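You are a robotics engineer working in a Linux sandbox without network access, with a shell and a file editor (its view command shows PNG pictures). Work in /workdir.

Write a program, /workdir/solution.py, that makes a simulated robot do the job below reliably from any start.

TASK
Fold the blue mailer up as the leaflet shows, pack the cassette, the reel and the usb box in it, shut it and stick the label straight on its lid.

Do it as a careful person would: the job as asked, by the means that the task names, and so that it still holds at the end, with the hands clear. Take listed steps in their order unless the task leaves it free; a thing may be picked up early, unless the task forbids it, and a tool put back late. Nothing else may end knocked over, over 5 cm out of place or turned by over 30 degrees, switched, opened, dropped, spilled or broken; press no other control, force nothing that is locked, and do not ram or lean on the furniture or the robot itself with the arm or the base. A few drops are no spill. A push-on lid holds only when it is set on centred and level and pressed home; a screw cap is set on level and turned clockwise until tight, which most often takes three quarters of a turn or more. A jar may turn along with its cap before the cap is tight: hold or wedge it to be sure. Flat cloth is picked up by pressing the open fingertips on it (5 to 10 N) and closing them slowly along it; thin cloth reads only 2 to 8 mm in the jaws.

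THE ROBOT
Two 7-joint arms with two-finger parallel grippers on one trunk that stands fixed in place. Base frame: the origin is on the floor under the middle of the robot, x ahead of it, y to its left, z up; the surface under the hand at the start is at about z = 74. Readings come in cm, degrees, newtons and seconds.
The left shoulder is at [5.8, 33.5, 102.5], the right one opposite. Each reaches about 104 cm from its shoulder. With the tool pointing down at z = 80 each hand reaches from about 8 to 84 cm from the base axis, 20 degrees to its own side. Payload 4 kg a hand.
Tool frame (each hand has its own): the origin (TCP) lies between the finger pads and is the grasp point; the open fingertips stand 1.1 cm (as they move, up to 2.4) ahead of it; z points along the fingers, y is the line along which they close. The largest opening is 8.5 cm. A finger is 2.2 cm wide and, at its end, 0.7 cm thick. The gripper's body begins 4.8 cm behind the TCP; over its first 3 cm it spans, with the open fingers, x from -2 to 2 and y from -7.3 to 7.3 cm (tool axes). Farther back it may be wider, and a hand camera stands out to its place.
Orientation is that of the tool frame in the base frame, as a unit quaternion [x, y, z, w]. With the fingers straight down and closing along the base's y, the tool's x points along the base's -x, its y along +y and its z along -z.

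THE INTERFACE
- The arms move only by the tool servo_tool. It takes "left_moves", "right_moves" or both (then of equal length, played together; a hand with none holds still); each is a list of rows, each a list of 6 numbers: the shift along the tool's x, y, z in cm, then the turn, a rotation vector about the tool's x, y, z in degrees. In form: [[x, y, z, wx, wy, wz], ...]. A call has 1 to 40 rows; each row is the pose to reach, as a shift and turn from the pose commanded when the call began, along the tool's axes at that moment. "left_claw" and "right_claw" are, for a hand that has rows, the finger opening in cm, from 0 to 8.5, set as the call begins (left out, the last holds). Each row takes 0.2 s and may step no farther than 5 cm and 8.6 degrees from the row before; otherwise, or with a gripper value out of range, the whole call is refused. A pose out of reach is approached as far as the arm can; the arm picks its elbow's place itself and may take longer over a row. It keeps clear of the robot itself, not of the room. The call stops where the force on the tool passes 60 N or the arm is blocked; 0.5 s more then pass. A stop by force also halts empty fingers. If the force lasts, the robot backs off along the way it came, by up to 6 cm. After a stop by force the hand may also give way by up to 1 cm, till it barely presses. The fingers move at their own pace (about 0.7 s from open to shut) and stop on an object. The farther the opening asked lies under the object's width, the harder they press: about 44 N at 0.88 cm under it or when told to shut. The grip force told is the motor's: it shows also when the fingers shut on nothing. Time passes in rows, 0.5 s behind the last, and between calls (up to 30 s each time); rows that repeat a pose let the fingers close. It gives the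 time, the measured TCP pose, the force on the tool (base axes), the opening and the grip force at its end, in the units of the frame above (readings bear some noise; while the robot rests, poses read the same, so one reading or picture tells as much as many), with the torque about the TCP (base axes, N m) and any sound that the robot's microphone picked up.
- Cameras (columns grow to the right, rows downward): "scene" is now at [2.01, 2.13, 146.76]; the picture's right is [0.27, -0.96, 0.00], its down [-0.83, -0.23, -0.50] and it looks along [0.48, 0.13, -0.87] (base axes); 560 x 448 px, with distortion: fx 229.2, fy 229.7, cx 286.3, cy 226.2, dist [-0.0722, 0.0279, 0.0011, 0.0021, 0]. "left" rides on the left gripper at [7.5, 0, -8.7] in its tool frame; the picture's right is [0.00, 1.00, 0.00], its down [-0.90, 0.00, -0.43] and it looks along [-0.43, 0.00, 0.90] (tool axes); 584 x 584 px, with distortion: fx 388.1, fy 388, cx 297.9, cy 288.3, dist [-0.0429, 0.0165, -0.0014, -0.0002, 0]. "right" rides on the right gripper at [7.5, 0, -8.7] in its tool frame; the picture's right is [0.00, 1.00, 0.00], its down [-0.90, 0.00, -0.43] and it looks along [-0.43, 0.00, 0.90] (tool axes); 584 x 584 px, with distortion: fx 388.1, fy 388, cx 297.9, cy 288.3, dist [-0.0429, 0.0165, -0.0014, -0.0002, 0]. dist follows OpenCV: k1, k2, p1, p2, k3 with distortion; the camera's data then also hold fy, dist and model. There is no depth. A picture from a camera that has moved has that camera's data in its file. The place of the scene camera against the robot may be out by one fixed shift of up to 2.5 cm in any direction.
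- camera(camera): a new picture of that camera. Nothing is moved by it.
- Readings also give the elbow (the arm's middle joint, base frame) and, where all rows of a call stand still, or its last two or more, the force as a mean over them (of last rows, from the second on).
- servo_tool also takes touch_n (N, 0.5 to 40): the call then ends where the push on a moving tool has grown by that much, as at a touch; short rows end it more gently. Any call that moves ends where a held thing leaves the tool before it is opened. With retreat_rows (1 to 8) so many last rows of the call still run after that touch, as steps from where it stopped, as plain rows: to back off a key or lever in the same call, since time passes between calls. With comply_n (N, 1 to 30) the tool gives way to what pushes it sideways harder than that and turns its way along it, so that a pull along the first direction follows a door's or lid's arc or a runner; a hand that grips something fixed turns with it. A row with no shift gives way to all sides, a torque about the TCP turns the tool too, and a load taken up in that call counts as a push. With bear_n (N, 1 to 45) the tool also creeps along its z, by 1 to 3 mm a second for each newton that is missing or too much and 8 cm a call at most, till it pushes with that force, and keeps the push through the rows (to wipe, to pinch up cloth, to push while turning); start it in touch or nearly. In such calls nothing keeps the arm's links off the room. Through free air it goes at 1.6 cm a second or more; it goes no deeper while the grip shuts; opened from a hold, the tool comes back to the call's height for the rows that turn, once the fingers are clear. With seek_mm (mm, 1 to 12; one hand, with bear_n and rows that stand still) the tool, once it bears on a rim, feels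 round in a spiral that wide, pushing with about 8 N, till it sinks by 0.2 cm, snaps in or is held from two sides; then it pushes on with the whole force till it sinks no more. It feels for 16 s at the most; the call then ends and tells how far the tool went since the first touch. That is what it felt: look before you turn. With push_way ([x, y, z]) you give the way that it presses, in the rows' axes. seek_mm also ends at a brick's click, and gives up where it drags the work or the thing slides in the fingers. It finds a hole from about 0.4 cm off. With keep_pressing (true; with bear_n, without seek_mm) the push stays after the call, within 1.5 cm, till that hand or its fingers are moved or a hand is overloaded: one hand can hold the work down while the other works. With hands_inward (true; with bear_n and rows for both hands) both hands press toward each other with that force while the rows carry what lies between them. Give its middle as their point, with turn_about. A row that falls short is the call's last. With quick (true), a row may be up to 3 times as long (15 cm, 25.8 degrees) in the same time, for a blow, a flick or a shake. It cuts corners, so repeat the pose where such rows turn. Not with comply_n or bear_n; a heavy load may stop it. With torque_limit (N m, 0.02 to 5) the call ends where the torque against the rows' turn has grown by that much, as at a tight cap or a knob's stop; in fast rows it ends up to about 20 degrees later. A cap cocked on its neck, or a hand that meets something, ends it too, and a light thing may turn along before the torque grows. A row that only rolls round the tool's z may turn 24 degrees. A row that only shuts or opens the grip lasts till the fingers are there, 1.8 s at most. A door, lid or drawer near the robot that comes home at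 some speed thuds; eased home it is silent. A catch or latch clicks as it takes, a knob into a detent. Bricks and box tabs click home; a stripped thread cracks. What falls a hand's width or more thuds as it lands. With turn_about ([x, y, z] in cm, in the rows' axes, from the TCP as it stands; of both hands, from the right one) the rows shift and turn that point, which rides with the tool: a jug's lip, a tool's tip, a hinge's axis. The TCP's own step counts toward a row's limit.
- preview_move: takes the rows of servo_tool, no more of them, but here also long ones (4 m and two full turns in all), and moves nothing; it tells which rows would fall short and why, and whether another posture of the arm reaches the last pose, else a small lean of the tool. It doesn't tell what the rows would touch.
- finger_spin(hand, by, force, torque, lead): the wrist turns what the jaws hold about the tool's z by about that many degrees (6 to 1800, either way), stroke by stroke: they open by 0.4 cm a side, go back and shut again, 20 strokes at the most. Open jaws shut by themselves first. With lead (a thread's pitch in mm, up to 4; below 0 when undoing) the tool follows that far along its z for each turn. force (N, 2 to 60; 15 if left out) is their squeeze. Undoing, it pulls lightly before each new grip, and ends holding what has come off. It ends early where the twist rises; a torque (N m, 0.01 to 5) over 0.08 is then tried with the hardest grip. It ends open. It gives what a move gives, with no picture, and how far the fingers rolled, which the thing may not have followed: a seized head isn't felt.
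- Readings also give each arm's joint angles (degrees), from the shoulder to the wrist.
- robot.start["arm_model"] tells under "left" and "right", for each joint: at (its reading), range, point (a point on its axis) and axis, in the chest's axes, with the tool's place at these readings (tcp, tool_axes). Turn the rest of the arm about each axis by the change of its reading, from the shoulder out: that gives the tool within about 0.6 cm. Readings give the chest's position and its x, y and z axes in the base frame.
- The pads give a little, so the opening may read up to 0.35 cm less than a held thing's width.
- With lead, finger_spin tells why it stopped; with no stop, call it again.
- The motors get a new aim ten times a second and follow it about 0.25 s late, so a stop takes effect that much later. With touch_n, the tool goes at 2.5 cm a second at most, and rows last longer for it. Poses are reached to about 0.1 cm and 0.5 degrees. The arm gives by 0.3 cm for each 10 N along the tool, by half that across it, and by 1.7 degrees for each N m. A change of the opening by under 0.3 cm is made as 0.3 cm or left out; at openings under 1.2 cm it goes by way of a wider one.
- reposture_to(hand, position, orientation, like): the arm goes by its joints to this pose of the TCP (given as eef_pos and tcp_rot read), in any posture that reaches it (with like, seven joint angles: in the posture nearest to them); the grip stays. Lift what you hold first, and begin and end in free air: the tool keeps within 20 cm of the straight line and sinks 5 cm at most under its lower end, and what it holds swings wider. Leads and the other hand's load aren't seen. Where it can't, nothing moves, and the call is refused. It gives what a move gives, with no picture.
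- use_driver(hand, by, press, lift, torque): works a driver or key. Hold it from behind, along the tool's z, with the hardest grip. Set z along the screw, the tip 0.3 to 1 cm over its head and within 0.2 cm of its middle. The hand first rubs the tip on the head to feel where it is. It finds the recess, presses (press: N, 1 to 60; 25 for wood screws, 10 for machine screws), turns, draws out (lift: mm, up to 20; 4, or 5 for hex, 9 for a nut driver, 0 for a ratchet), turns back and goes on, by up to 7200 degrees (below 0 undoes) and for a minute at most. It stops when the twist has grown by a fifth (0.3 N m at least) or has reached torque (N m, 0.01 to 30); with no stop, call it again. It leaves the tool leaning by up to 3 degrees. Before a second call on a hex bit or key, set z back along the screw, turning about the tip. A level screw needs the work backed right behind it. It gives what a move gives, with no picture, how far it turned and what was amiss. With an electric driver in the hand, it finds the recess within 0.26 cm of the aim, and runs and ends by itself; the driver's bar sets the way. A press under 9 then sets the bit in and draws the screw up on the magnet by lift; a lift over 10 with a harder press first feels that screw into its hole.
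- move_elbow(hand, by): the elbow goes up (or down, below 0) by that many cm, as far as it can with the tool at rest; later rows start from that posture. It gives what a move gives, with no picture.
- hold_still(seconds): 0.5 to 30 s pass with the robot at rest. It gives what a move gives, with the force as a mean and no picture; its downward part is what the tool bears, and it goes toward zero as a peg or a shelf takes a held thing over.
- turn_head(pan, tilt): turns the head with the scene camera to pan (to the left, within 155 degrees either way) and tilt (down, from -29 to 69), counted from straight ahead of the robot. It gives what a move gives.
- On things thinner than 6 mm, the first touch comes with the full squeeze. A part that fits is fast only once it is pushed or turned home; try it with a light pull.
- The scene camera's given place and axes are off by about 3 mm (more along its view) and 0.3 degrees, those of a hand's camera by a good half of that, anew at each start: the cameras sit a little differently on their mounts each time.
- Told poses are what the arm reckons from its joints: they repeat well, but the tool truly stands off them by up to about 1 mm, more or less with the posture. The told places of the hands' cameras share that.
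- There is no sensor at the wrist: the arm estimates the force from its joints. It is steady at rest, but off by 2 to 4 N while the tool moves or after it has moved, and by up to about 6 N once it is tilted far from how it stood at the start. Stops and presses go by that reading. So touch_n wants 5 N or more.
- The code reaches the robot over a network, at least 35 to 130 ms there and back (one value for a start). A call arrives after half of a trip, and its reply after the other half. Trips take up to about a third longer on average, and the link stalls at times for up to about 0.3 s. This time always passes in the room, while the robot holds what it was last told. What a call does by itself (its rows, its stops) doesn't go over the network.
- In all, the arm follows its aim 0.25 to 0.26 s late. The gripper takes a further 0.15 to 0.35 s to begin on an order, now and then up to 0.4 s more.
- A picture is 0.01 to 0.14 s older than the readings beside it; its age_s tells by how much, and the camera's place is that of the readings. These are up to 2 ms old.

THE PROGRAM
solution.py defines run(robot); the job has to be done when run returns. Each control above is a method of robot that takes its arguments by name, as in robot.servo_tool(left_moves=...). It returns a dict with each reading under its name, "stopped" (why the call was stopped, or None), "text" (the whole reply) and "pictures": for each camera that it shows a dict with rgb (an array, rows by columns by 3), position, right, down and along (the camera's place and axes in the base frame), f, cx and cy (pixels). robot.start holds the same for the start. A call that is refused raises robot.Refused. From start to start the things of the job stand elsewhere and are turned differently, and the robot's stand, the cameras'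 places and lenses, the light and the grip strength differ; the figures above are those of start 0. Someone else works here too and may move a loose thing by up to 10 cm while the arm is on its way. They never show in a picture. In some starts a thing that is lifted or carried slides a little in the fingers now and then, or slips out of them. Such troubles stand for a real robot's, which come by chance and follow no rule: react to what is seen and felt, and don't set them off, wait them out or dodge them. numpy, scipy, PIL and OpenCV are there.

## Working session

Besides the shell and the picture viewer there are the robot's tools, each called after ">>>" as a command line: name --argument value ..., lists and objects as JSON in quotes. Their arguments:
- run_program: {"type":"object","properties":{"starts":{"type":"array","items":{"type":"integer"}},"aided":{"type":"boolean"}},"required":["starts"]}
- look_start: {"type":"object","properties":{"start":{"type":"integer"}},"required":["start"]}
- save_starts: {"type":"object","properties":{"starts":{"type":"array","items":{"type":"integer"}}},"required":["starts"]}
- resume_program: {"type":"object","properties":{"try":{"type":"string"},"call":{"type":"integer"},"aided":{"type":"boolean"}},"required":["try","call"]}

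Start 0 reads:
time_s: 0.0
left_eef_pos: [41.8, 19.17, 108.03]
left_tcp_rot: [-0.001, 1.0, 0.0, 0.0]
left_wrist_force: [0.0, 0.0, 0.0]
left_torque: [0.0, 0.0, 0.0]
left_gripper_width: 8.52
left_grip_force: 0.0
left_joint angles: [-25.5, 20.5, -65.3, 87.6, 18.7, 83.9, 139.5]
left_elbow: [18.39, 39.92, 142.1]
right_eef_pos: [51.55, -17.24, 99.48]
right_tcp_rot: [-0.001, 1.0, 0.0, 0.0]
right_wrist_force: [0.0, 0.0, 0.0]
right_torque: [0.0, 0.0, 0.0]
right_gripper_width: 8.52
right_grip_force: 0.1
right_joint angles: [-7.4, 32.5, -44.4, 81.4, 22.9, 75.3, 141.8]
right_elbow: [28.01, -36.61, 138.21]
chest position: [-0.01, 0.01, 102.5]
chest axes: [[1.0, 0.0004, 0.0], [-0.0004, 1.0, 0.0], [0.0, 0.0, 1.0]]
head pan, tilt: [15.6, 60.1]
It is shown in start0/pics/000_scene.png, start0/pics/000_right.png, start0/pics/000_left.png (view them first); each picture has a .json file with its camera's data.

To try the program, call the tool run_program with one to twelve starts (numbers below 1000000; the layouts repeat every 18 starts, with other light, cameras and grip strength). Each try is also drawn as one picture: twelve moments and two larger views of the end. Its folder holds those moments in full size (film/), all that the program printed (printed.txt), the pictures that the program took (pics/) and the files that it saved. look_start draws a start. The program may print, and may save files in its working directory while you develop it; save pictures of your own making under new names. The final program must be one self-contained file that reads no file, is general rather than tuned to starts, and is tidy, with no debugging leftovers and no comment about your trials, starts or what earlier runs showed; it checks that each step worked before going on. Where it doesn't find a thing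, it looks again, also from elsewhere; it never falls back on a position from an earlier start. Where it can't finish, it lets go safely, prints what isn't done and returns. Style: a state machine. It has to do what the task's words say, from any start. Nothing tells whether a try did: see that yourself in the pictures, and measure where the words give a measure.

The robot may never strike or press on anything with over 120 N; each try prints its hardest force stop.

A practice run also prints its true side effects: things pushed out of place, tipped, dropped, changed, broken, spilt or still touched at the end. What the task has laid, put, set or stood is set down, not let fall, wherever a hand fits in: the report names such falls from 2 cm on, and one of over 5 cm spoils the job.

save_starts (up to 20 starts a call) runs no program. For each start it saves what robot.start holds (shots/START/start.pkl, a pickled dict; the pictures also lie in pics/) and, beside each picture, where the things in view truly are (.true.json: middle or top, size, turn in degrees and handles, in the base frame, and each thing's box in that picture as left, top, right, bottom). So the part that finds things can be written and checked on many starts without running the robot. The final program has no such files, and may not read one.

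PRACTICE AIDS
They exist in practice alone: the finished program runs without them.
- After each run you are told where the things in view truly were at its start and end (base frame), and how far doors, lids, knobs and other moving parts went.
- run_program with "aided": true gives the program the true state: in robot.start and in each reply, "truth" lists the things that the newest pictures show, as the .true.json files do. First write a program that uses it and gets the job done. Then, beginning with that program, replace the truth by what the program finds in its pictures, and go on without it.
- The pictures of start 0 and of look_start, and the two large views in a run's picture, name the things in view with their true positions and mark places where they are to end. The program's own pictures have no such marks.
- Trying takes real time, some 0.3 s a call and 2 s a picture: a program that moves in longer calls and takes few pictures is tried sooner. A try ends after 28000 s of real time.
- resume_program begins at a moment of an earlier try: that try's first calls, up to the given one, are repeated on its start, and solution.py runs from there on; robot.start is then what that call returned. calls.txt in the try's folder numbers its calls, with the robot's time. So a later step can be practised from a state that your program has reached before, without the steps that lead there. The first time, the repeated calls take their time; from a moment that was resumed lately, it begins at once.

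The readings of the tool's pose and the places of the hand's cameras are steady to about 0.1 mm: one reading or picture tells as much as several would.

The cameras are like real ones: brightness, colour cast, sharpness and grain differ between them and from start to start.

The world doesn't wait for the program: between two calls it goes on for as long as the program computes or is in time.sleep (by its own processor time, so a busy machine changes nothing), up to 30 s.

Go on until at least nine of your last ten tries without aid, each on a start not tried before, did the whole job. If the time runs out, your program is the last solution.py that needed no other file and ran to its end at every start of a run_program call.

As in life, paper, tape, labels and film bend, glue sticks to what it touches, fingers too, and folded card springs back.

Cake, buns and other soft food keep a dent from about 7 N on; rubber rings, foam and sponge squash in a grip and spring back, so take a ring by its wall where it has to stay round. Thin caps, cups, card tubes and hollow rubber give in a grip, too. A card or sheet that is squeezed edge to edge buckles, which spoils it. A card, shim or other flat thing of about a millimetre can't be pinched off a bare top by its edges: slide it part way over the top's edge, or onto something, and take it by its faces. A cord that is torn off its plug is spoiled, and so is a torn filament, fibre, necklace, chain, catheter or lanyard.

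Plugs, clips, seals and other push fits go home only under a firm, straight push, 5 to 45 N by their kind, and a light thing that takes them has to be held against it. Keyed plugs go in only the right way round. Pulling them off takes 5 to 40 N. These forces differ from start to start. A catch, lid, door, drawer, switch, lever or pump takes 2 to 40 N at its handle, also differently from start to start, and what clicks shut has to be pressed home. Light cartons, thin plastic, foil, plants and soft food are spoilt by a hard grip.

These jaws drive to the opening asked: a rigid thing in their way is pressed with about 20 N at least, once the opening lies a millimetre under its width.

```bash
cd /workdir; ls -laR . | head -50; cat start0/pics/*.json; nproc; free -g; python3 -c "import sys, cv2, numpy, scipy; print(sys.version, cv2.__version__, numpy.__version__, scipy.__version__)"
```

```text
.:
total 16
drwxr-xr-x  4 agent agent 4096 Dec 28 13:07 .
drwxr-xr-x 22 root  root  4096 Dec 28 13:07 ..
drwxr-xr-x  2 agent agent 4096 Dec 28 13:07 pics
drwxr-xr-x  3 agent agent 4096 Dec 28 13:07 start0

./pics:
total 8
drwxr-xr-x 2 agent agent 4096 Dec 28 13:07 .
drwxr-xr-x 4 agent agent 4096 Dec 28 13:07 ..

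./start0:
total 12
drwxr-xr-x 3 agent agent 4096 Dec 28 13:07 .
drwxr-xr-x 4 agent agent 4096 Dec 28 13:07 ..
drwxr-xr-x 2 agent agent 4096 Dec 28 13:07 pics

./start0/pics:
total 1256
drwxr-xr-x 2 agent agent   4096 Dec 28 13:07 .
drwxr-xr-x 3 agent agent   4096 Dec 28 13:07 ..
-rw-r--r-- 1 agent agent    273 Jan  1  1970 000_left.json
-rw-r--r-- 1 agent agent 411527 Jan  1  1970 000_left.png
-rw-r--r-- 1 agent agent    273 Jan  1  1970 000_right.json
-rw-r--r-- 1 agent agent 405655 Jan  1  1970 000_right.png
-rw-r--r-- 1 agent agent    272 Jan  1  1970 000_scene.json
-rw-r--r-- 1 agent agent 439930 Jan  1  1970 000_scene.png
{"position": [34.31, 19.16, 116.83], "right": [-0.0013, 1.0, 0.0009], "down": [0.9023, 0.0008, 0.4311], "along": [0.4311, 0.0013, -0.9023], "f": 388.1, "cx": 297.9, "cy": 288.3, "fy": 388.0, "dist": [-0.0429, 0.0165, -0.0014, -0.0002, 0], "model": "radial", "age_s": 0.041}{"position": [44.04, -17.27, 108.13], "right": [-0.0011, 1.0, 0.001], "down": [0.9023, 0.0006, 0.4312], "along": [0.4312, 0.0014, -0.9023], "f": 388.1, "cx": 297.9, "cy": 288.3, "fy": 388.0, "dist": [-0.0429, 0.0165, -0.0014, -0.0002, 0], "model": "radial", "age_s": 0.047}{"position": [2.01, 2.13, 146.76], "right": [0.2691, -0.9631, 0.0], "down": [-0.8349, -0.2333, -0.4986], "along": [0.4802, 0.1342, -0.8668], "f": 229.2, "cx": 286.3, "cy": 226.2, "fy": 229.7, "dist": [-0.0722, 0.0279, 0.0011, 0.0021, 0], "model": "radial", "age_s": 0.032}2
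               total        used        free      shared  buff/cache   available
Mem:               3           0           3           0           0           3
Swap:              0           0           0
3.13.15 (main, Aug  5 2026, 12:25:43) [GCC 15.3.0] 4.12.0 2.3.5 1.16.1
```

View /workdir/start0/pics/000_scene.png

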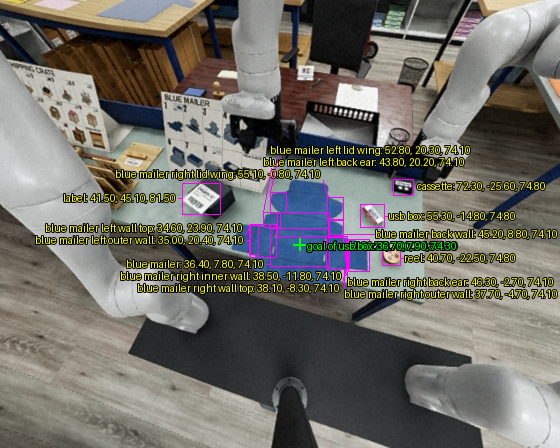

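View /workdir/start0/pics/000_right.png

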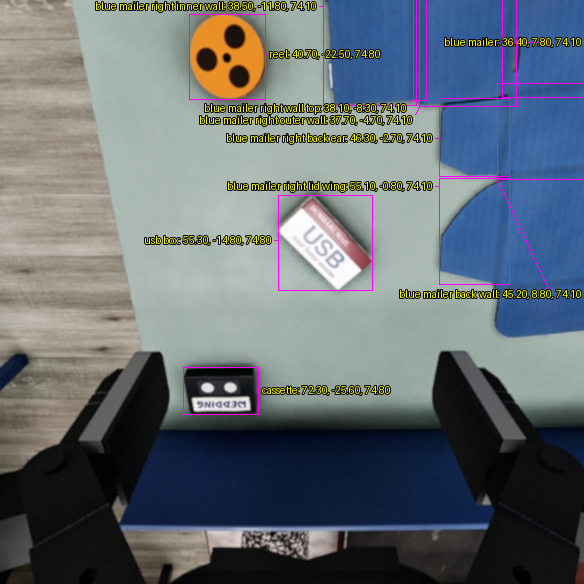

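View /workdir/start0/pics/000_left.png

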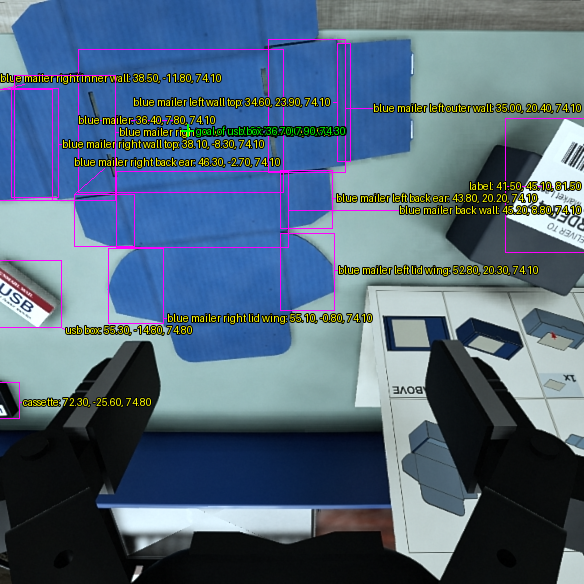

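>>> save_starts --starts '[0,1,2,3,4,5,6,7,8,9,10,11,12,13,14,15,16,17]'

```text
shots/0: start.pkl, pics/000_scene.true.json, pics/000_right.true.json, pics/000_left.true.json
shots/1: start.pkl, pics/000_scene.true.json, pics/000_right.true.json, pics/000_left.true.json
shots/2: start.pkl, pics/000_scene.true.json, pics/000_right.true.json, pics/000_left.true.json
shots/3: start.pkl, pics/000_scene.true.json, pics/000_right.true.json, pics/000_left.true.json
shots/4: start.pkl, pics/000_scene.true.json, pics/000_right.true.json, pics/000_left.true.json
shots/5: start.pkl, pics/000_scene.true.json, pics/000_right.true.json, pics/000_left.true.json
shots/6: start.pkl, pics/000_scene.true.json, pics/000_right.true.json, pics/000_left.true.json
shots/7: start.pkl, pics/000_scene.true.json, pics/000_right.true.json, pics/000_left.true.json
shots/8: start.pkl, pics/000_scene.true.json, pics/000_right.true.json, pics/000_left.true.json
shots/9: start.pkl, pics/000_scene.true.json, pics/000_right.true.json, pics/000_left.true.json
shots/10: start.pkl, pics/000_scene.true.json, pics/000_right.true.json, pics/000_left.true.json
shots/11: start.pkl, pics/000_scene.true.json, pics/000_right.true.json, pics/000_left.true.json
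shots/12: start.pkl, pics/000_scene.true.json, pics/000_right.true.json, pics/000_left.true.json
shots/13: start.pkl, pics/000_scene.true.json, pics/000_right.true.json, pics/000_left.true.json
shots/14: start.pkl, pics/000_scene.true.json, pics/000_right.true.json, pics/000_left.true.json
shots/15: start.pkl, pics/000_scene.true.json, pics/000_right.true.json, pics/000_left.true.json
shots/16: start.pkl, pics/000_scene.true.json, pics/000_right.true.json, pics/000_left.true.json
shots/17: start.pkl, pics/000_scene.true.json, pics/000_right.true.json, pics/000_left.true.json
```

```bash
cd /workdir; ls -la shots/0 shots/0/pics; cat shots/0/pics/000_scene.true.json; echo; python3 -c "
import pickle
s=pickle.load(open('shots/0/start.pkl','rb'))
for k,v in s.items():
    if k=='pictures':
        for c,p in v.items(): print(c,{a:(b if a!='rgb' else b.shape) for a,b in p.items()})
    else: print(k,':',v)
"
```

```text
shots/0:
total 2752
drwxr-xr-x  3 agent agent    4096 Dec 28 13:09 .
drwxr-xr-x 20 agent agent    4096 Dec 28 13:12 ..
drwxr-xr-x  2 agent agent    4096 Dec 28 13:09 pics
-rw-r--r--  1 agent agent 2804028 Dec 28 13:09 start.pkl

shots/0/pics:
total 1248
drwxr-xr-x 2 agent agent   4096 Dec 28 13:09 .
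drwxr-xr-x 3 agent agent   4096 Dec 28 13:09 ..
-rw-r--r-- 1 agent agent    273 Jan  1  1970 000_left.json
-rw-r--r-- 1 agent agent 404877 Jan  1  1970 000_left.png
-rw-r--r-- 1 agent agent   3153 Jan  1  1970 000_left.true.json
-rw-r--r-- 1 agent agent    273 Jan  1  1970 000_right.json
-rw-r--r-- 1 agent agent 401486 Jan  1  1970 000_right.png
-rw-r--r-- 1 agent agent   3049 Jan  1  1970 000_right.true.json
-rw-r--r-- 1 agent agent    272 Jan  1  1970 000_scene.json
-rw-r--r-- 1 agent agent 431889 Jan  1  1970 000_scene.png
-rw-r--r-- 1 agent agent   3199 Jan  1  1970 000_scene.true.json
{"time_s": 0.0, "things": [{"name": "blue mailer", "centre": [36.4, 7.8, 74.1], "size": [18.6, 11.3, 0.3], "yaw": -84.0, "tilt": 0, "foot_top_z": [74.0, 74.3], "box": [270, 228, 329, 266]}, {"name": "cassette", "centre": [72.3, -25.6, 74.8], "size": [7.4, 5.2, 1.6], "yaw": -89.0, "tilt": 0, "foot_top_z": [74.0, 75.6], "box": [393, 179, 413, 195]}, {"name": "blue mailer inside", "top": [36.7, 7.9, 74.3], "size": [14.2, 8.6], "yaw": -84.0}, {"name": "reel", "centre": [40.7, -22.5, 74.8], "size": [5.4, 5.4, 1.6], "yaw": 64.0, "tilt": 0, "foot_top_z": [74.0, 75.6], "box": [382, 248, 400, 265]}, {"name": "usb box", "centre": [55.3, -14.8, 74.8], "size": [8.0, 4.2, 1.6], "yaw": 44.0, "tilt": 0, "foot_top_z": [74.0, 75.6], "box": [360, 204, 384, 227]}, {"name": "label", "centre": [41.5, 45.1, 81.5], "size": [10.0, 9.1, 0.0], "yaw": -111.0, "tilt": 0, "foot_top_z": [81.4, 81.6], "box": [182, 183, 220, 214]}, {"name": "blue mailer right inner wall", "centre": [38.5, -11.8, 74.1], "handles": [[38.7, -14.2, 74.1]], "moves": "turns", "axis": [-0.99, -0.11, 0.0], "pivot": [38.1, -8.6, 74.1], "now": 0.0, "shut_open": [90.0, 0.0], "box": [348, 239, 369, 271]}, {"name": "blue mailer right back ear", "centre":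 [46.3, -2.7, 74.1], "handles": [[46.1, -4.6, 74.1]], "moves": "turns", "axis": [-0.99, -0.11, 0.0], "pivot": [46.2, -0.1, 74.1], "now": 0.0, "shut_open": [90.0, 0.0], "box": [328, 220, 343, 237]}, {"name": "blue mailer right wall top", "centre": [38.1, -8.3, 74.1], "moves": "turns", "axis": [-0.99, -0.11, 0.0], "pivot": [38.1, -7.9, 74.1], "now": 0.0, "shut_open": [90.0, 0.0], "box": [346, 239, 349, 268]}, {"name": "blue mailer right lid wing", "centre": [55.1, -0.8, 74.1], "handles": [[56.4, -3.1, 74.1]], "moves": "turns", "axis": [-0.99, -0.11, 0.0], "pivot": [54.6, 1.6, 74.1], "now": 0.0, "shut_open": [90.0, 0.0], "box": [327, 197, 343, 219]}, {"name": "blue mailer right outer wall", "centre": [37.7, -4.7, 74.1], "moves": "turns", "axis": [-0.99, -0.11, 0.0], "pivot": [37.4, -1.4, 74.1], "now": -0.0, "shut_open": [90.0, 0.0], "box": [326, 236, 347, 269]}, {"name": "blue mailer left back ear", "centre": [43.8, 20.2, 74.1], "handles": [[43.2, 22.1, 74.1]], "moves": "turns", "axis": [0.99, 0.11, 0.0], "pivot": [44.3, 17.7, 74.1], "now": 0.0, "shut_open": [90.0, 0.0], "box": [263, 212, 280, 227]}, {"name": "blue mailer left outer wall", "centre": [35.0, 20.4, 74.1], "moves": "turns", "axis": [0.99, 0.11, 0.0], "pivot": [35.3, 17.1, 74.1], "now": -0.0, "shut_open": [90.0, 0.0], "box": [250, 224, 276, 257]}, {"name": "blue mailer left wall top", "centre": [34.6, 23.9, 74.1], "moves": "turns", "axis": [0.99, 0.11, 0.0], "pivot": [34.6, 23.6, 74.1], "now": 0.0, "shut_open": [90.0, 0.0], "box": [249, 225, 258, 254]}, {"name": "blue mailer back wall", "centre": [45.2, 8.8, 74.1], "moves": "turns", "axis": [0.11, -0.99, 0.0], "pivot": [42.0, 8.4, 74.1], "now": -0.0, "shut_open": [90.0, 0.0], "box": [277, 212, 329, 236]}, {"name": "blue mailer left lid wing", "centre": [52.8, 20.3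, 74.1], "handles": [[53.6, 22.8, 74.1]], "moves": "turns", "axis": [0.99, 0.11, 0.0], "pivot": [52.8, 17.9, 74.1], "now": 0.0, "shut_open": [90.0, 0.0], "box": [270, 192, 286, 212]}]}
stopped : None
text : time_s: 0.0
left_eef_pos: [41.8, 19.17, 108.03]
left_tcp_rot: [-0.001, 1.0, 0.0, 0.0]
left_wrist_force: [0.0, 0.0, 0.0]
left_torque: [0.0, 0.0, 0.0]
left_gripper_width: 8.52
left_grip_force: 0.0
left_joint angles: [-25.5, 20.5, -65.3, 87.6, 18.7, 83.9, 139.5]
left_elbow: [18.39, 39.92, 142.1]
right_eef_pos: [51.55, -17.24, 99.48]
right_tcp_rot: [-0.001, 1.0, 0.0, 0.0]
right_wrist_force: [0.0, 0.0, 0.0]
right_torque: [0.0, 0.0, 0.0]
right_gripper_width: 8.52
right_grip_force: 0.1
right_joint angles: [-7.4, 32.5, -44.4, 81.4, 22.9, 75.3, 141.8]
right_elbow: [28.01, -36.61, 138.21]
chest position: [-0.01, 0.01, 102.5]
chest axes: [[1.0, 0.0004, 0.0], [-0.0004, 1.0, 0.0], [0.0, 0.0, 1.0]]
head pan, tilt: [15.6, 60.1]
time_s : 0.0
left_eef_pos : [41.8, 19.17, 108.03]
left_tcp_rot : [-0.001, 1.0, 0.0, 0.0]
left_wrist_force : [0.0, 0.0, 0.0]
left_torque : [0.0, 0.0, 0.0]
left_gripper_width : 8.52
left_grip_force : 0.0
left_joint angles : [-25.5, 20.5, -65.3, 87.6, 18.7, 83.9, 139.5]
left_elbow : [18.39, 39.92, 142.1]
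right_eef_pos : [51.55, -17.24, 99.48]
right_tcp_rot : [-0.001, 1.0, 0.0, 0.0]
right_wrist_force : [0.0, 0.0, 0.0]
right_torque : [0.0, 0.0, 0.0]
right_gripper_width : 8.52
right_grip_force : 0.1
right_joint angles : [-7.4, 32.5, -44.4, 81.4, 22.9, 75.3, 141.8]
right_elbow : [28.01, -36.61, 138.21]
chest position : [-0.01, 0.01, 102.5]
chest axes : [[1.0, 0.0004, 0.0], [-0.0004, 1.0, 0.0], [0.0, 0.0, 1.0]]
head pan, tilt : [15.6, 60.1]
scene {'position': array([  2.01,   2.13, 146.76]), 'right': array([ 0.2691, -0.9631,  0.    ]), 'down': array([-0.8349, -0.2333, -0.4986]), 'along': array([ 0.4802,  0.1342, -0.8668]), 'f': 229.2, 'cx': 286.3, 'cy': 226.2, 'fy': 229.7, 'dist': array([-0.0722,  0.0279,  0.0011,  0.0021,  0.    ]), 'model': 'radial', 'age_s': 0.032, 'rgb': (448, 560, 3)}
right {'position': array([ 44.04, -17.27, 108.13]), 'right': array([-0.0011,  1.    ,  0.001 ]), 'down': array([9.023e-01, 6.000e-04, 4.312e-01]), 'along': array([ 0.4312,  0.0014, -0.9023]), 'f': 388.1, 'cx': 297.9, 'cy': 288.3, 'fy': 388.0, 'dist': array([-0.0429,  0.0165, -0.0014, -0.0002,  0.    ]), 'model': 'radial', 'age_s': 0.047, 'rgb': (584, 584, 3)}
left {'position': array([ 34.31,  19.16, 116.83]), 'right': array([-1.3e-03,  1.0e+00,  9.0e-04]), 'down': array([9.023e-01, 8.000e-04, 4.311e-01]), 'along': array([ 0.4311,  0.0013, -0.9023]), 'f': 388.1, 'cx': 297.9, 'cy': 288.3, 'fy': 388.0, 'dist': array([-0.0429,  0.0165, -0.0014, -0.0002,  0.    ]), 'model': 'radial', 'age_s': 0.041, 'rgb': (584, 584, 3)}
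arm_model : {'left': {'at': [-25.48, 20.49, -65.32, 87.56, 18.67, 83.89, 139.51], 'range': [[-175.0, 175.0], [-126.0, 126.0], [-175.0, 175.0], [2.0, 145.0], [-175.0, 175.0], [-117.0, 117.0], [-175.0, 175.0]], 'point': [[6.0, 33.0, -12.84], [5.77, 33.49, 0.0], [12.14, 37.23, 19.71], [18.42, 39.92, 39.62], [33.81, 26.0, 37.61], [41.82, 19.16, 36.48], [41.81, 19.15, 19.74]], 'axis': [[0.0, 0.0, -1.0], [-0.4302, 0.9027, 0.0], [0.3161, 0.1506, 0.9367], [0.5888, 0.743, -0.3181], [0.7567, -0.6451, -0.1062], [0.6488, 0.761, 0.0003], [0.0003, 0.0001, -1.0]], 'slides': [False, False, False, False, False, False, False], 'tcp': [41.82, 19.15, 5.53], 'tool_axes': [[-1.0, -0.0007, -0.0003], [-0.0007, 1.0, 0.0001], [0.0003, 0.0001, -1.0]]}, 'right': {'at': [-7.42, 32.54, -44.39, 81.39, 22.91, 75.26, 141.79], 'range': [[-175.0, 175.0], [-126.0, 126.0], [-175.0, 175.0], [2.0, 145.0], [-175.0, 175.0], [-117.0, 117.0], [-175.0, 175.0]], 'point': [[6.0, -33.0, -12.84], [5.93, -33.53, 0.0], [17.07, -35.63, 17.74], [27.97, -36.59, 35.71], [43.5, -23.61, 30.66], [51.54, -17.26, 27.97], [51.54, -17.24, 11.23]], 'axis': [[0.0, 0.0, 1.0], [0.1291, 0.9916, 0.0], [-0.5333, 0.0695, -0.843], [-0.4925, 0.7848, 0.3762], [-0.7598, -0.5985, 0.2539], [-0.6189, 0.7855, -0.0004], [-0.0007, -0.0001, 1.0]], 'slides': [False, False, False, False, False, False, False], 'tcp': [51.55, -17.24, -2.98], 'tool_axes': [[-1.0, -0.0005, -0.0007], [-0.0005, 1.0, 0.0001], [0.0007, 0.0001, -1.0]]}}
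```

```bash
cd /workdir; python3 -c "
import json
for s in range(18):
    T={}
    for c in ['scene','left','right']:
        for t in json.load(open(f'shots/{s}/pics/000_{c}.true.json'))['things']:
            T[t['name']]=t
    print('---',s)
    for n,t in T.items():
        if 'moves' not in t: print('  ',n,t.get('centre',t.get('top')),t.get('size'),t.get('yaw'),t.get('tilt'),t.get('foot_top_z'))
    print('  parts',[n.replace('blue mailer ','') for n,t in T.items() if 'moves' in t])
"
python3 -c "
import cv2,numpy as np
for g in range(3):
    ims=[cv2.imread(f'/workdir/shots/{s}/pics/000_scene.png') for s in range(g*6,g*6+6)]
    ims=[cv2.resize(i,(560,448)) for i in ims]
    cv2.imwrite(f'/workdir/pics/m_scene{g}.png',np.vstack([np.hstack(ims[:3]),np.hstack(ims[3:])]))
"
```

```text
--- 0
   blue mailer [36.4, 7.8, 74.1] [18.6, 11.3, 0.3] -84.0 0 [74.0, 74.3]
   cassette [72.3, -25.6, 74.8] [7.4, 5.2, 1.6] -89.0 0 [74.0, 75.6]
   blue mailer inside [36.7, 7.9, 74.3] [14.2, 8.6] -84.0 None None
   reel [40.7, -22.5, 74.8] [5.4, 5.4, 1.6] 64.0 0 [74.0, 75.6]
   usb box [55.3, -14.8, 74.8] [8.0, 4.2, 1.6] 44.0 0 [74.0, 75.6]
   label [41.5, 45.1, 81.5] [10.0, 9.1, 0.0] -111.0 0 [81.4, 81.6]
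  parts ['right inner wall', 'right back ear', 'right wall top', 'right lid wing', 'right outer wall', 'left back ear', 'left outer wall', 'left wall top', 'back wall', 'left lid wing']
--- 1
   blue mailer [48.9, -8.1, 74.2] [18.6, 11.3, 0.3] 163.0 0 [74.0, 74.3]
   cassette [38.9, -42.5, 74.8] [7.4, 5.2, 1.6] 170.0 0 [74.0, 75.6]
   blue mailer inside [48.8, -8.4, 74.3] [14.2, 8.6] 163.0 None None
   reel [71.0, -36.7, 74.8] [5.4, 5.4, 1.6] -152.0 0 [74.0, 75.6]
   usb box [59.0, -37.0, 74.8] [8.0, 4.2, 1.6] -112.0 0 [74.0, 75.6]
   label [37.2, 26.6, 81.5] [10.0, 9.1, 0.0] -89.0 0 [81.4, 81.6]
  parts ['front wall', 'left front ear', 'right front ear', 'tuck flap', 'left outer wall', 'left lid wing', 'left wall top', 'right outer wall', 'lid', 'back wall']
--- 2
   blue mailer [49.4, -2.5, 74.2] [18.6, 11.3, 0.3] 10.0 0 [74.0, 74.3]
   cassette [34.5, -24.2, 74.8] [7.4, 5.2, 1.6] -128.0 0 [74.0, 75.6]
   blue mailer inside [49.3, -2.2, 74.3] [14.2, 8.6] 10.0 None None
   reel [50.5, -21.8, 74.8] [5.4, 5.4, 1.6] -19.0 0 [74.0, 75.6]
   usb box [64.8, -27.2, 74.8] [8.0, 4.2, 1.6] 18.0 0 [74.0, 75.6]
   label [34.9, 37.6, 81.5] [10.0, 9.1, 0.0] -86.0 0 [81.4, 81.6]
  parts ['right lid wing', 'lid', 'back wall', 'right back ear', 'tuck flap', 'left lid wing', 'front wall', 'right outer wall', 'left back ear', 'right wall top']
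--- 3
   blue mailer [53.5, -6.8, 74.1] [18.6, 11.3, 0.3] -53.0 0 [74.0, 74.3]
   cassette [76.1, -18.6, 74.8] [7.4, 5.2, 1.6] 150.0 0 [74.0, 75.6]
   blue mailer inside [53.8, -6.6, 74.3] [14.2, 8.6] -53.0 None None
   reel [47.6, -31.1, 74.8] [5.4, 5.4, 1.6] -171.0 0 [74.0, 75.6]
   usb box [57.2, -29.8, 74.8] [8.0, 4.2, 1.6] -128.0 0 [74.0, 75.6]
   label [41.1, 36.1, 81.5] [10.0, 9.1, 0.0] -69.0 0 [81.4, 81.6]
   label feeder [44.6, 37.4, 77.7] [12.0, 11.8, 7.5] -69.0 0 [74.0, 81.5]
  parts ['left inner wall', 'left wall top', 'left outer wall', 'left back ear', 'left front ear', 'right front ear', 'left lid wing', 'back wall', 'front wall']
--- 4
   blue mailer [47.2, 1.5, 74.2] [18.6, 11.3, 0.3] 148.0 0 [74.0, 74.3]
   cassette [32.6, -36.0, 74.8] [7.4, 5.2, 1.6] 127.0 0 [74.0, 75.6]
   blue mailer inside [47.0, 1.1, 74.3] [14.2, 8.6] 148.0 None None
   reel [57.0, -28.0, 74.8] [5.4, 5.4, 1.6] -131.0 0 [74.0, 75.6]
   usb box [68.3, -29.3, 74.8] [8.0, 4.2, 1.6] 171.0 0 [74.0, 75.6]
   label [39.3, 27.7, 81.5] [10.0, 9.1, 0.0] -85.0 0 [81.4, 81.6]
   label feeder [43.1, 28.0, 77.7] [12.0, 11.8, 7.5] -85.0 0 [74.0, 81.5]
  parts ['right front ear', 'front wall', 'right outer wall', 'right wall top', 'right inner wall', 'right back ear', 'back wall', 'left lid wing', 'left front ear']
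--- 5
   blue mailer [54.8, -6.3, 74.2] [18.6, 11.3, 0.3] -65.0 0 [74.0, 74.3]
   cassette [42.6, -36.1, 74.8] [7.4, 5.2, 1.6] 32.0 0 [74.0, 75.6]
   blue mailer inside [55.1, -6.1, 74.3] [14.2, 8.6] -65.0 None None
   reel [75.8, -31.2, 74.8] [5.4, 5.4, 1.6] 153.0 0 [74.0, 75.6]
   usb box [67.6, -42.4, 74.8] [8.0, 4.2, 1.6] 164.0 0 [74.0, 75.6]
   label [44.6, 27.4, 81.5] [10.0, 9.1, 0.0] -71.0 0 [81.4, 81.6]
   label feeder [48.2, 28.6, 77.7] [12.0, 11.8, 7.5] -71.0 0 [74.0, 81.5]
  parts ['left back ear', 'left wall top', 'left outer wall', 'left inner wall', 'left lid wing', 'left front ear', 'back wall', 'lid', 'front wall']
--- 6
   blue mailer [45.4, 0.3, 74.1] [18.6, 11.3, 0.3] -85.0 0 [74.0, 74.3]
   cassette [76.5, -14.7, 74.8] [7.4, 5.2, 1.6] -70.0 0 [74.0, 75.6]
   blue mailer inside [45.8, 0.3, 74.3] [14.2, 8.6] -85.0 None None
   reel [45.3, -29.3, 74.8] [5.4, 5.4, 1.6] -78.0 0 [74.0, 75.6]
   usb box [64.8, -19.9, 74.8] [8.0, 4.2, 1.6] 152.0 0 [74.0, 75.6]
   label [50.0, 43.0, 81.5] [10.0, 9.1, 0.0] -73.0 0 [81.4, 81.6]
  parts ['left back ear', 'left outer wall', 'left wall top', 'left lid wing', 'left inner wall', 'back wall', 'right inner wall', 'lid', 'right wall top', 'left front ear']
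--- 7
   blue mailer [61.6, -4.5, 74.2] [18.6, 11.3, 0.3] 36.0 0 [74.0, 74.3]
   cassette [49.4, -28.2, 74.8] [7.4, 5.2, 1.6] 18.0 0 [74.0, 75.6]
   blue mailer inside [61.4, -4.2, 74.3] [14.2, 8.6] 36.0 None None
   reel [69.2, -34.5, 74.8] [5.4, 5.4, 1.6] -132.0 0 [74.0, 75.6]
   usb box [80.3, -18.3, 74.8] [8.0, 4.2, 1.6] -13.0 0 [74.0, 75.6]
   label [53.3, 37.5, 81.5] [10.0, 9.1, 0.0] -90.0 0 [81.4, 81.6]
  parts ['left inner wall', 'left wall top', 'left front ear', 'tuck flap', 'left outer wall', 'lid', 'left lid wing', 'right lid wing', 'back wall', 'left back ear']
--- 8
   blue mailer [36.6, -1.1, 74.1] [18.6, 11.3, 0.3] -123.0 0 [74.0, 74.3]
   cassette [36.4, -25.2, 74.8] [7.4, 5.2, 1.6] 143.0 0 [74.0, 75.6]
   blue mailer inside [36.9, -1.4, 74.3] [14.2, 8.6] -123.0 None None
   reel [51.7, -11.4, 75.1] [5.4, 5.4, 1.6] -133.0 0 [74.3, 75.9]
   usb box [64.9, -14.7, 75.0] [8.0, 4.2, 1.6] 138.0 3 [74.0, 76.0]
   label [29.2, 46.1, 81.5] [10.0, 9.1, 0.0] -103.0 0 [81.4, 81.6]
   leaflet [58.9, 48.3, 87.3] [42.0, 19.3, 26.5] -88.0 0 [74.0, 100.5]
  parts ['right lid wing', 'left inner wall', 'tuck flap', 'left wall top', 'lid', 'right back ear', 'left outer wall', 'left front ear', 'back wall']
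--- 9
   blue mailer [54.5, 2.5, 74.1] [18.6, 11.3, 0.3] -79.0 0 [74.0, 74.3]
   cassette [50.2, -31.6, 74.8] [7.4, 5.2, 1.6] -97.0 0 [74.0, 75.6]
   blue mailer inside [54.9, 2.6, 74.3] [14.2, 8.6] -79.0 None None
   reel [59.3, -26.7, 74.8] [5.4, 5.4, 1.6] -89.0 0 [74.0, 75.6]
   usb box [71.5, -25.0, 74.8] [8.0, 4.2, 1.6] 121.0 0 [74.0, 75.6]
   label [44.3, 35.6, 81.5] [10.0, 9.1, 0.0] -83.0 0 [81.4, 81.6]
   label feeder [48.0, 36.1, 77.7] [12.0, 11.8, 7.5] -83.0 0 [74.0, 81.5]
  parts ['left outer wall', 'left wall top', 'left back ear', 'left inner wall', 'left front ear', 'back wall', 'front wall', 'left lid wing', 'lid']
--- 10
   blue mailer [54.4, -15.6, 74.2] [18.6, 11.3, 0.3] 53.0 0 [74.0, 74.3]
   cassette [61.9, -43.5, 74.8] [7.4, 5.2, 1.6] -20.0 0 [74.0, 75.6]
   blue mailer inside [54.1, -15.3, 74.3] [14.2, 8.6] 53.0 None None
   reel [71.4, -43.6, 74.8] [5.4, 5.4, 1.6] 105.0 0 [74.0, 75.6]
   usb box [73.5, -30.3, 74.8] [8.0, 4.2, 1.6] -144.0 0 [74.0, 75.6]
   label [43.4, 19.9, 81.5] [10.0, 9.1, 0.0] -90.0 0 [81.4, 81.6]
   label feeder [47.2, 19.9, 77.7] [12.0, 11.8, 7.5] -90.0 0 [74.0, 81.5]
  parts ['right lid wing', 'right back ear', 'right inner wall', 'right wall top', 'right outer wall', 'left front ear', 'left inner wall', 'lid', 'back wall']
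--- 11
   blue mailer [60.9, -9.6, 74.2] [18.6, 11.3, 0.3] 35.0 0 [74.0, 74.3]
   cassette [71.9, -36.7, 74.8] [7.4, 5.2, 1.6] -22.0 0 [74.0, 75.6]
   blue mailer inside [60.7, -9.3, 74.3] [14.2, 8.6] 35.0 None None
   reel [48.7, -39.0, 74.8] [5.4, 5.4, 1.6] 164.0 0 [74.0, 75.6]
   usb box [62.4, -33.9, 74.8] [8.0, 4.2, 1.6] 66.0 0 [74.0, 75.6]
   label [47.1, 27.3, 81.5] [10.0, 9.1, 0.0] -93.0 0 [81.4, 81.6]
   label feeder [50.8, 27.1, 77.7] [12.0, 11.8, 7.5] -93.0 0 [74.0, 81.5]
  parts ['tuck flap', 'lid', 'left lid wing', 'left front ear', 'left inner wall', 'right lid wing', 'left wall top', 'back wall', 'left outer wall']
--- 12
   blue mailer [44.7, -0.1, 74.2] [18.6, 11.3, 0.3] -119.0 0 [74.0, 74.3]
   cassette [29.3, -14.4, 75.0] [7.4, 5.2, 1.6] 82.0 4 [74.0, 76.0]
   blue mailer inside [45.1, -0.3, 74.3] [14.2, 8.6] -119.0 None None
   reel [68.5, -27.4, 74.8] [5.4, 5.4, 1.6] -57.0 0 [74.0, 75.6]
   usb box [43.5, -27.7, 74.8] [8.0, 4.2, 1.6] 2.0 0 [74.0, 75.6]
   label [35.5, 45.7, 81.5] [10.0, 9.1, 0.0] -66.0 0 [81.4, 81.6]
  parts ['right lid wing', 'right back ear', 'left front ear', 'left outer wall', 'right wall top', 'right outer wall', 'lid', 'right inner wall', 'left wall top', 'back wall']
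--- 13
   blue mailer [53.8, -6.5, 74.1] [18.6, 11.3, 0.3] -55.0 0 [74.0, 74.3]
   cassette [60.4, -32.7, 74.8] [7.4, 5.2, 1.6] -167.0 0 [74.0, 75.6]
   blue mailer inside [54.1, -6.2, 74.3] [14.2, 8.6] -55.0 None None
   reel [50.0, -33.0, 74.8] [5.4, 5.4, 1.6] -67.0 0 [74.0, 75.6]
   usb box [78.1, -26.0, 74.8] [8.0, 4.2, 1.6] -128.0 0 [74.0, 75.6]
   label [49.7, 35.0, 81.5] [10.0, 9.1, 0.0] -89.0 0 [81.4, 81.6]
  parts ['right front ear', 'right inner wall', 'right wall top', 'right outer wall', 'front wall', 'left inner wall', 'left wall top', 'left outer wall', 'right back ear', 'left back ear']
--- 14
   blue mailer [52.3, 4.8, 74.1] [18.6, 11.3, 0.3] -123.0 0 [74.0, 74.3]
   cassette [59.8, -31.7, 74.8] [7.4, 5.2, 1.6] 130.0 0 [74.0, 75.6]
   blue mailer inside [52.6, 4.6, 74.3] [14.2, 8.6] -123.0 None None
   reel [52.3, -18.3, 74.8] [5.4, 5.4, 1.6] 63.0 0 [74.0, 75.6]
   usb box [70.5, -22.6, 74.8] [8.0, 4.2, 1.6] -99.0 0 [74.0, 75.6]
   label [50.3, 38.8, 81.5] [10.0, 9.1, 0.0] -72.0 0 [81.4, 81.6]
  parts ['front wall', 'right inner wall', 'left front ear', 'right back ear', 'right wall top', 'right lid wing', 'right front ear', 'right outer wall', 'left outer wall', 'left wall top']
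--- 15
   blue mailer [39.0, -4.8, 74.1] [18.6, 11.3, 0.3] -103.0 0 [74.0, 74.3]
   cassette [52.5, -30.5, 74.8] [7.4, 5.2, 1.6] -63.0 0 [74.0, 75.6]
   blue mailer inside [39.4, -4.9, 74.3] [14.2, 8.6] -103.0 None None
   reel [57.5, -41.0, 74.8] [5.4, 5.4, 1.6] 33.0 0 [74.0, 75.6]
   usb box [68.9, -38.3, 74.8] [8.0, 4.2, 1.6] -83.0 0 [74.0, 75.6]
   label [45.3, 32.8, 81.5] [10.0, 9.1, 0.0] -98.0 0 [81.4, 81.6]
   label feeder [49.1, 32.2, 77.7] [12.0, 11.8, 7.5] -98.0 0 [74.0, 81.5]
  parts ['left outer wall', 'left back ear', 'left wall top', 'left inner wall', 'back wall', 'left front ear', 'left lid wing', 'front wall', 'lid']
--- 16
   blue mailer [50.7, 6.7, 74.2] [18.6, 11.3, 0.3] -157.0 0 [74.0, 74.3]
   cassette [45.8, -29.1, 74.8] [7.4, 5.2, 1.6] 154.0 0 [74.0, 75.6]
   blue mailer inside [50.9, 6.3, 74.3] [14.2, 8.6] -157.0 None None
   reel [59.2, -32.9, 74.8] [5.4, 5.4, 1.6] -157.0 0 [74.0, 75.6]
   usb box [70.4, -24.0, 74.8] [8.0, 4.2, 1.6] -135.0 0 [74.0, 75.6]
   label [35.7, 29.3, 81.5] [10.0, 9.1, 0.0] -102.0 0 [81.4, 81.6]
   label feeder [39.4, 28.6, 77.7] [12.0, 11.8, 7.5] -102.0 0 [74.0, 81.5]
  parts ['front wall', 'right front ear', 'right lid wing', 'tuck flap', 'right outer wall', 'left front ear', 'right wall top', 'lid', 'right back ear']
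--- 17
   blue mailer [50.9, -5.8, 74.1] [18.6, 11.3, 0.3] -119.0 0 [74.0, 74.3]
   cassette [78.4, -16.9, 75.1] [7.4, 5.2, 1.6] 6.0 3 [74.0, 76.1]
   blue mailer inside [51.2, -6.0, 74.3] [14.2, 8.6] -119.0 None None
   reel [52.9, -30.0, 74.8] [5.4, 5.4, 1.6] 21.0 0 [74.0, 75.6]
   usb box [73.3, -26.0, 75.1] [8.0, 4.2, 1.6] 134.0 4 [74.0, 76.1]
   label [40.5, 36.3, 81.5] [10.0, 9.1, 0.0] -97.0 0 [81.4, 81.6]
  parts ['right inner wall', 'right wall top', 'right back ear', 'right outer wall', 'right lid wing', 'left front ear', 'right front ear', 'front wall', 'back wall', 'left outer wall']
```

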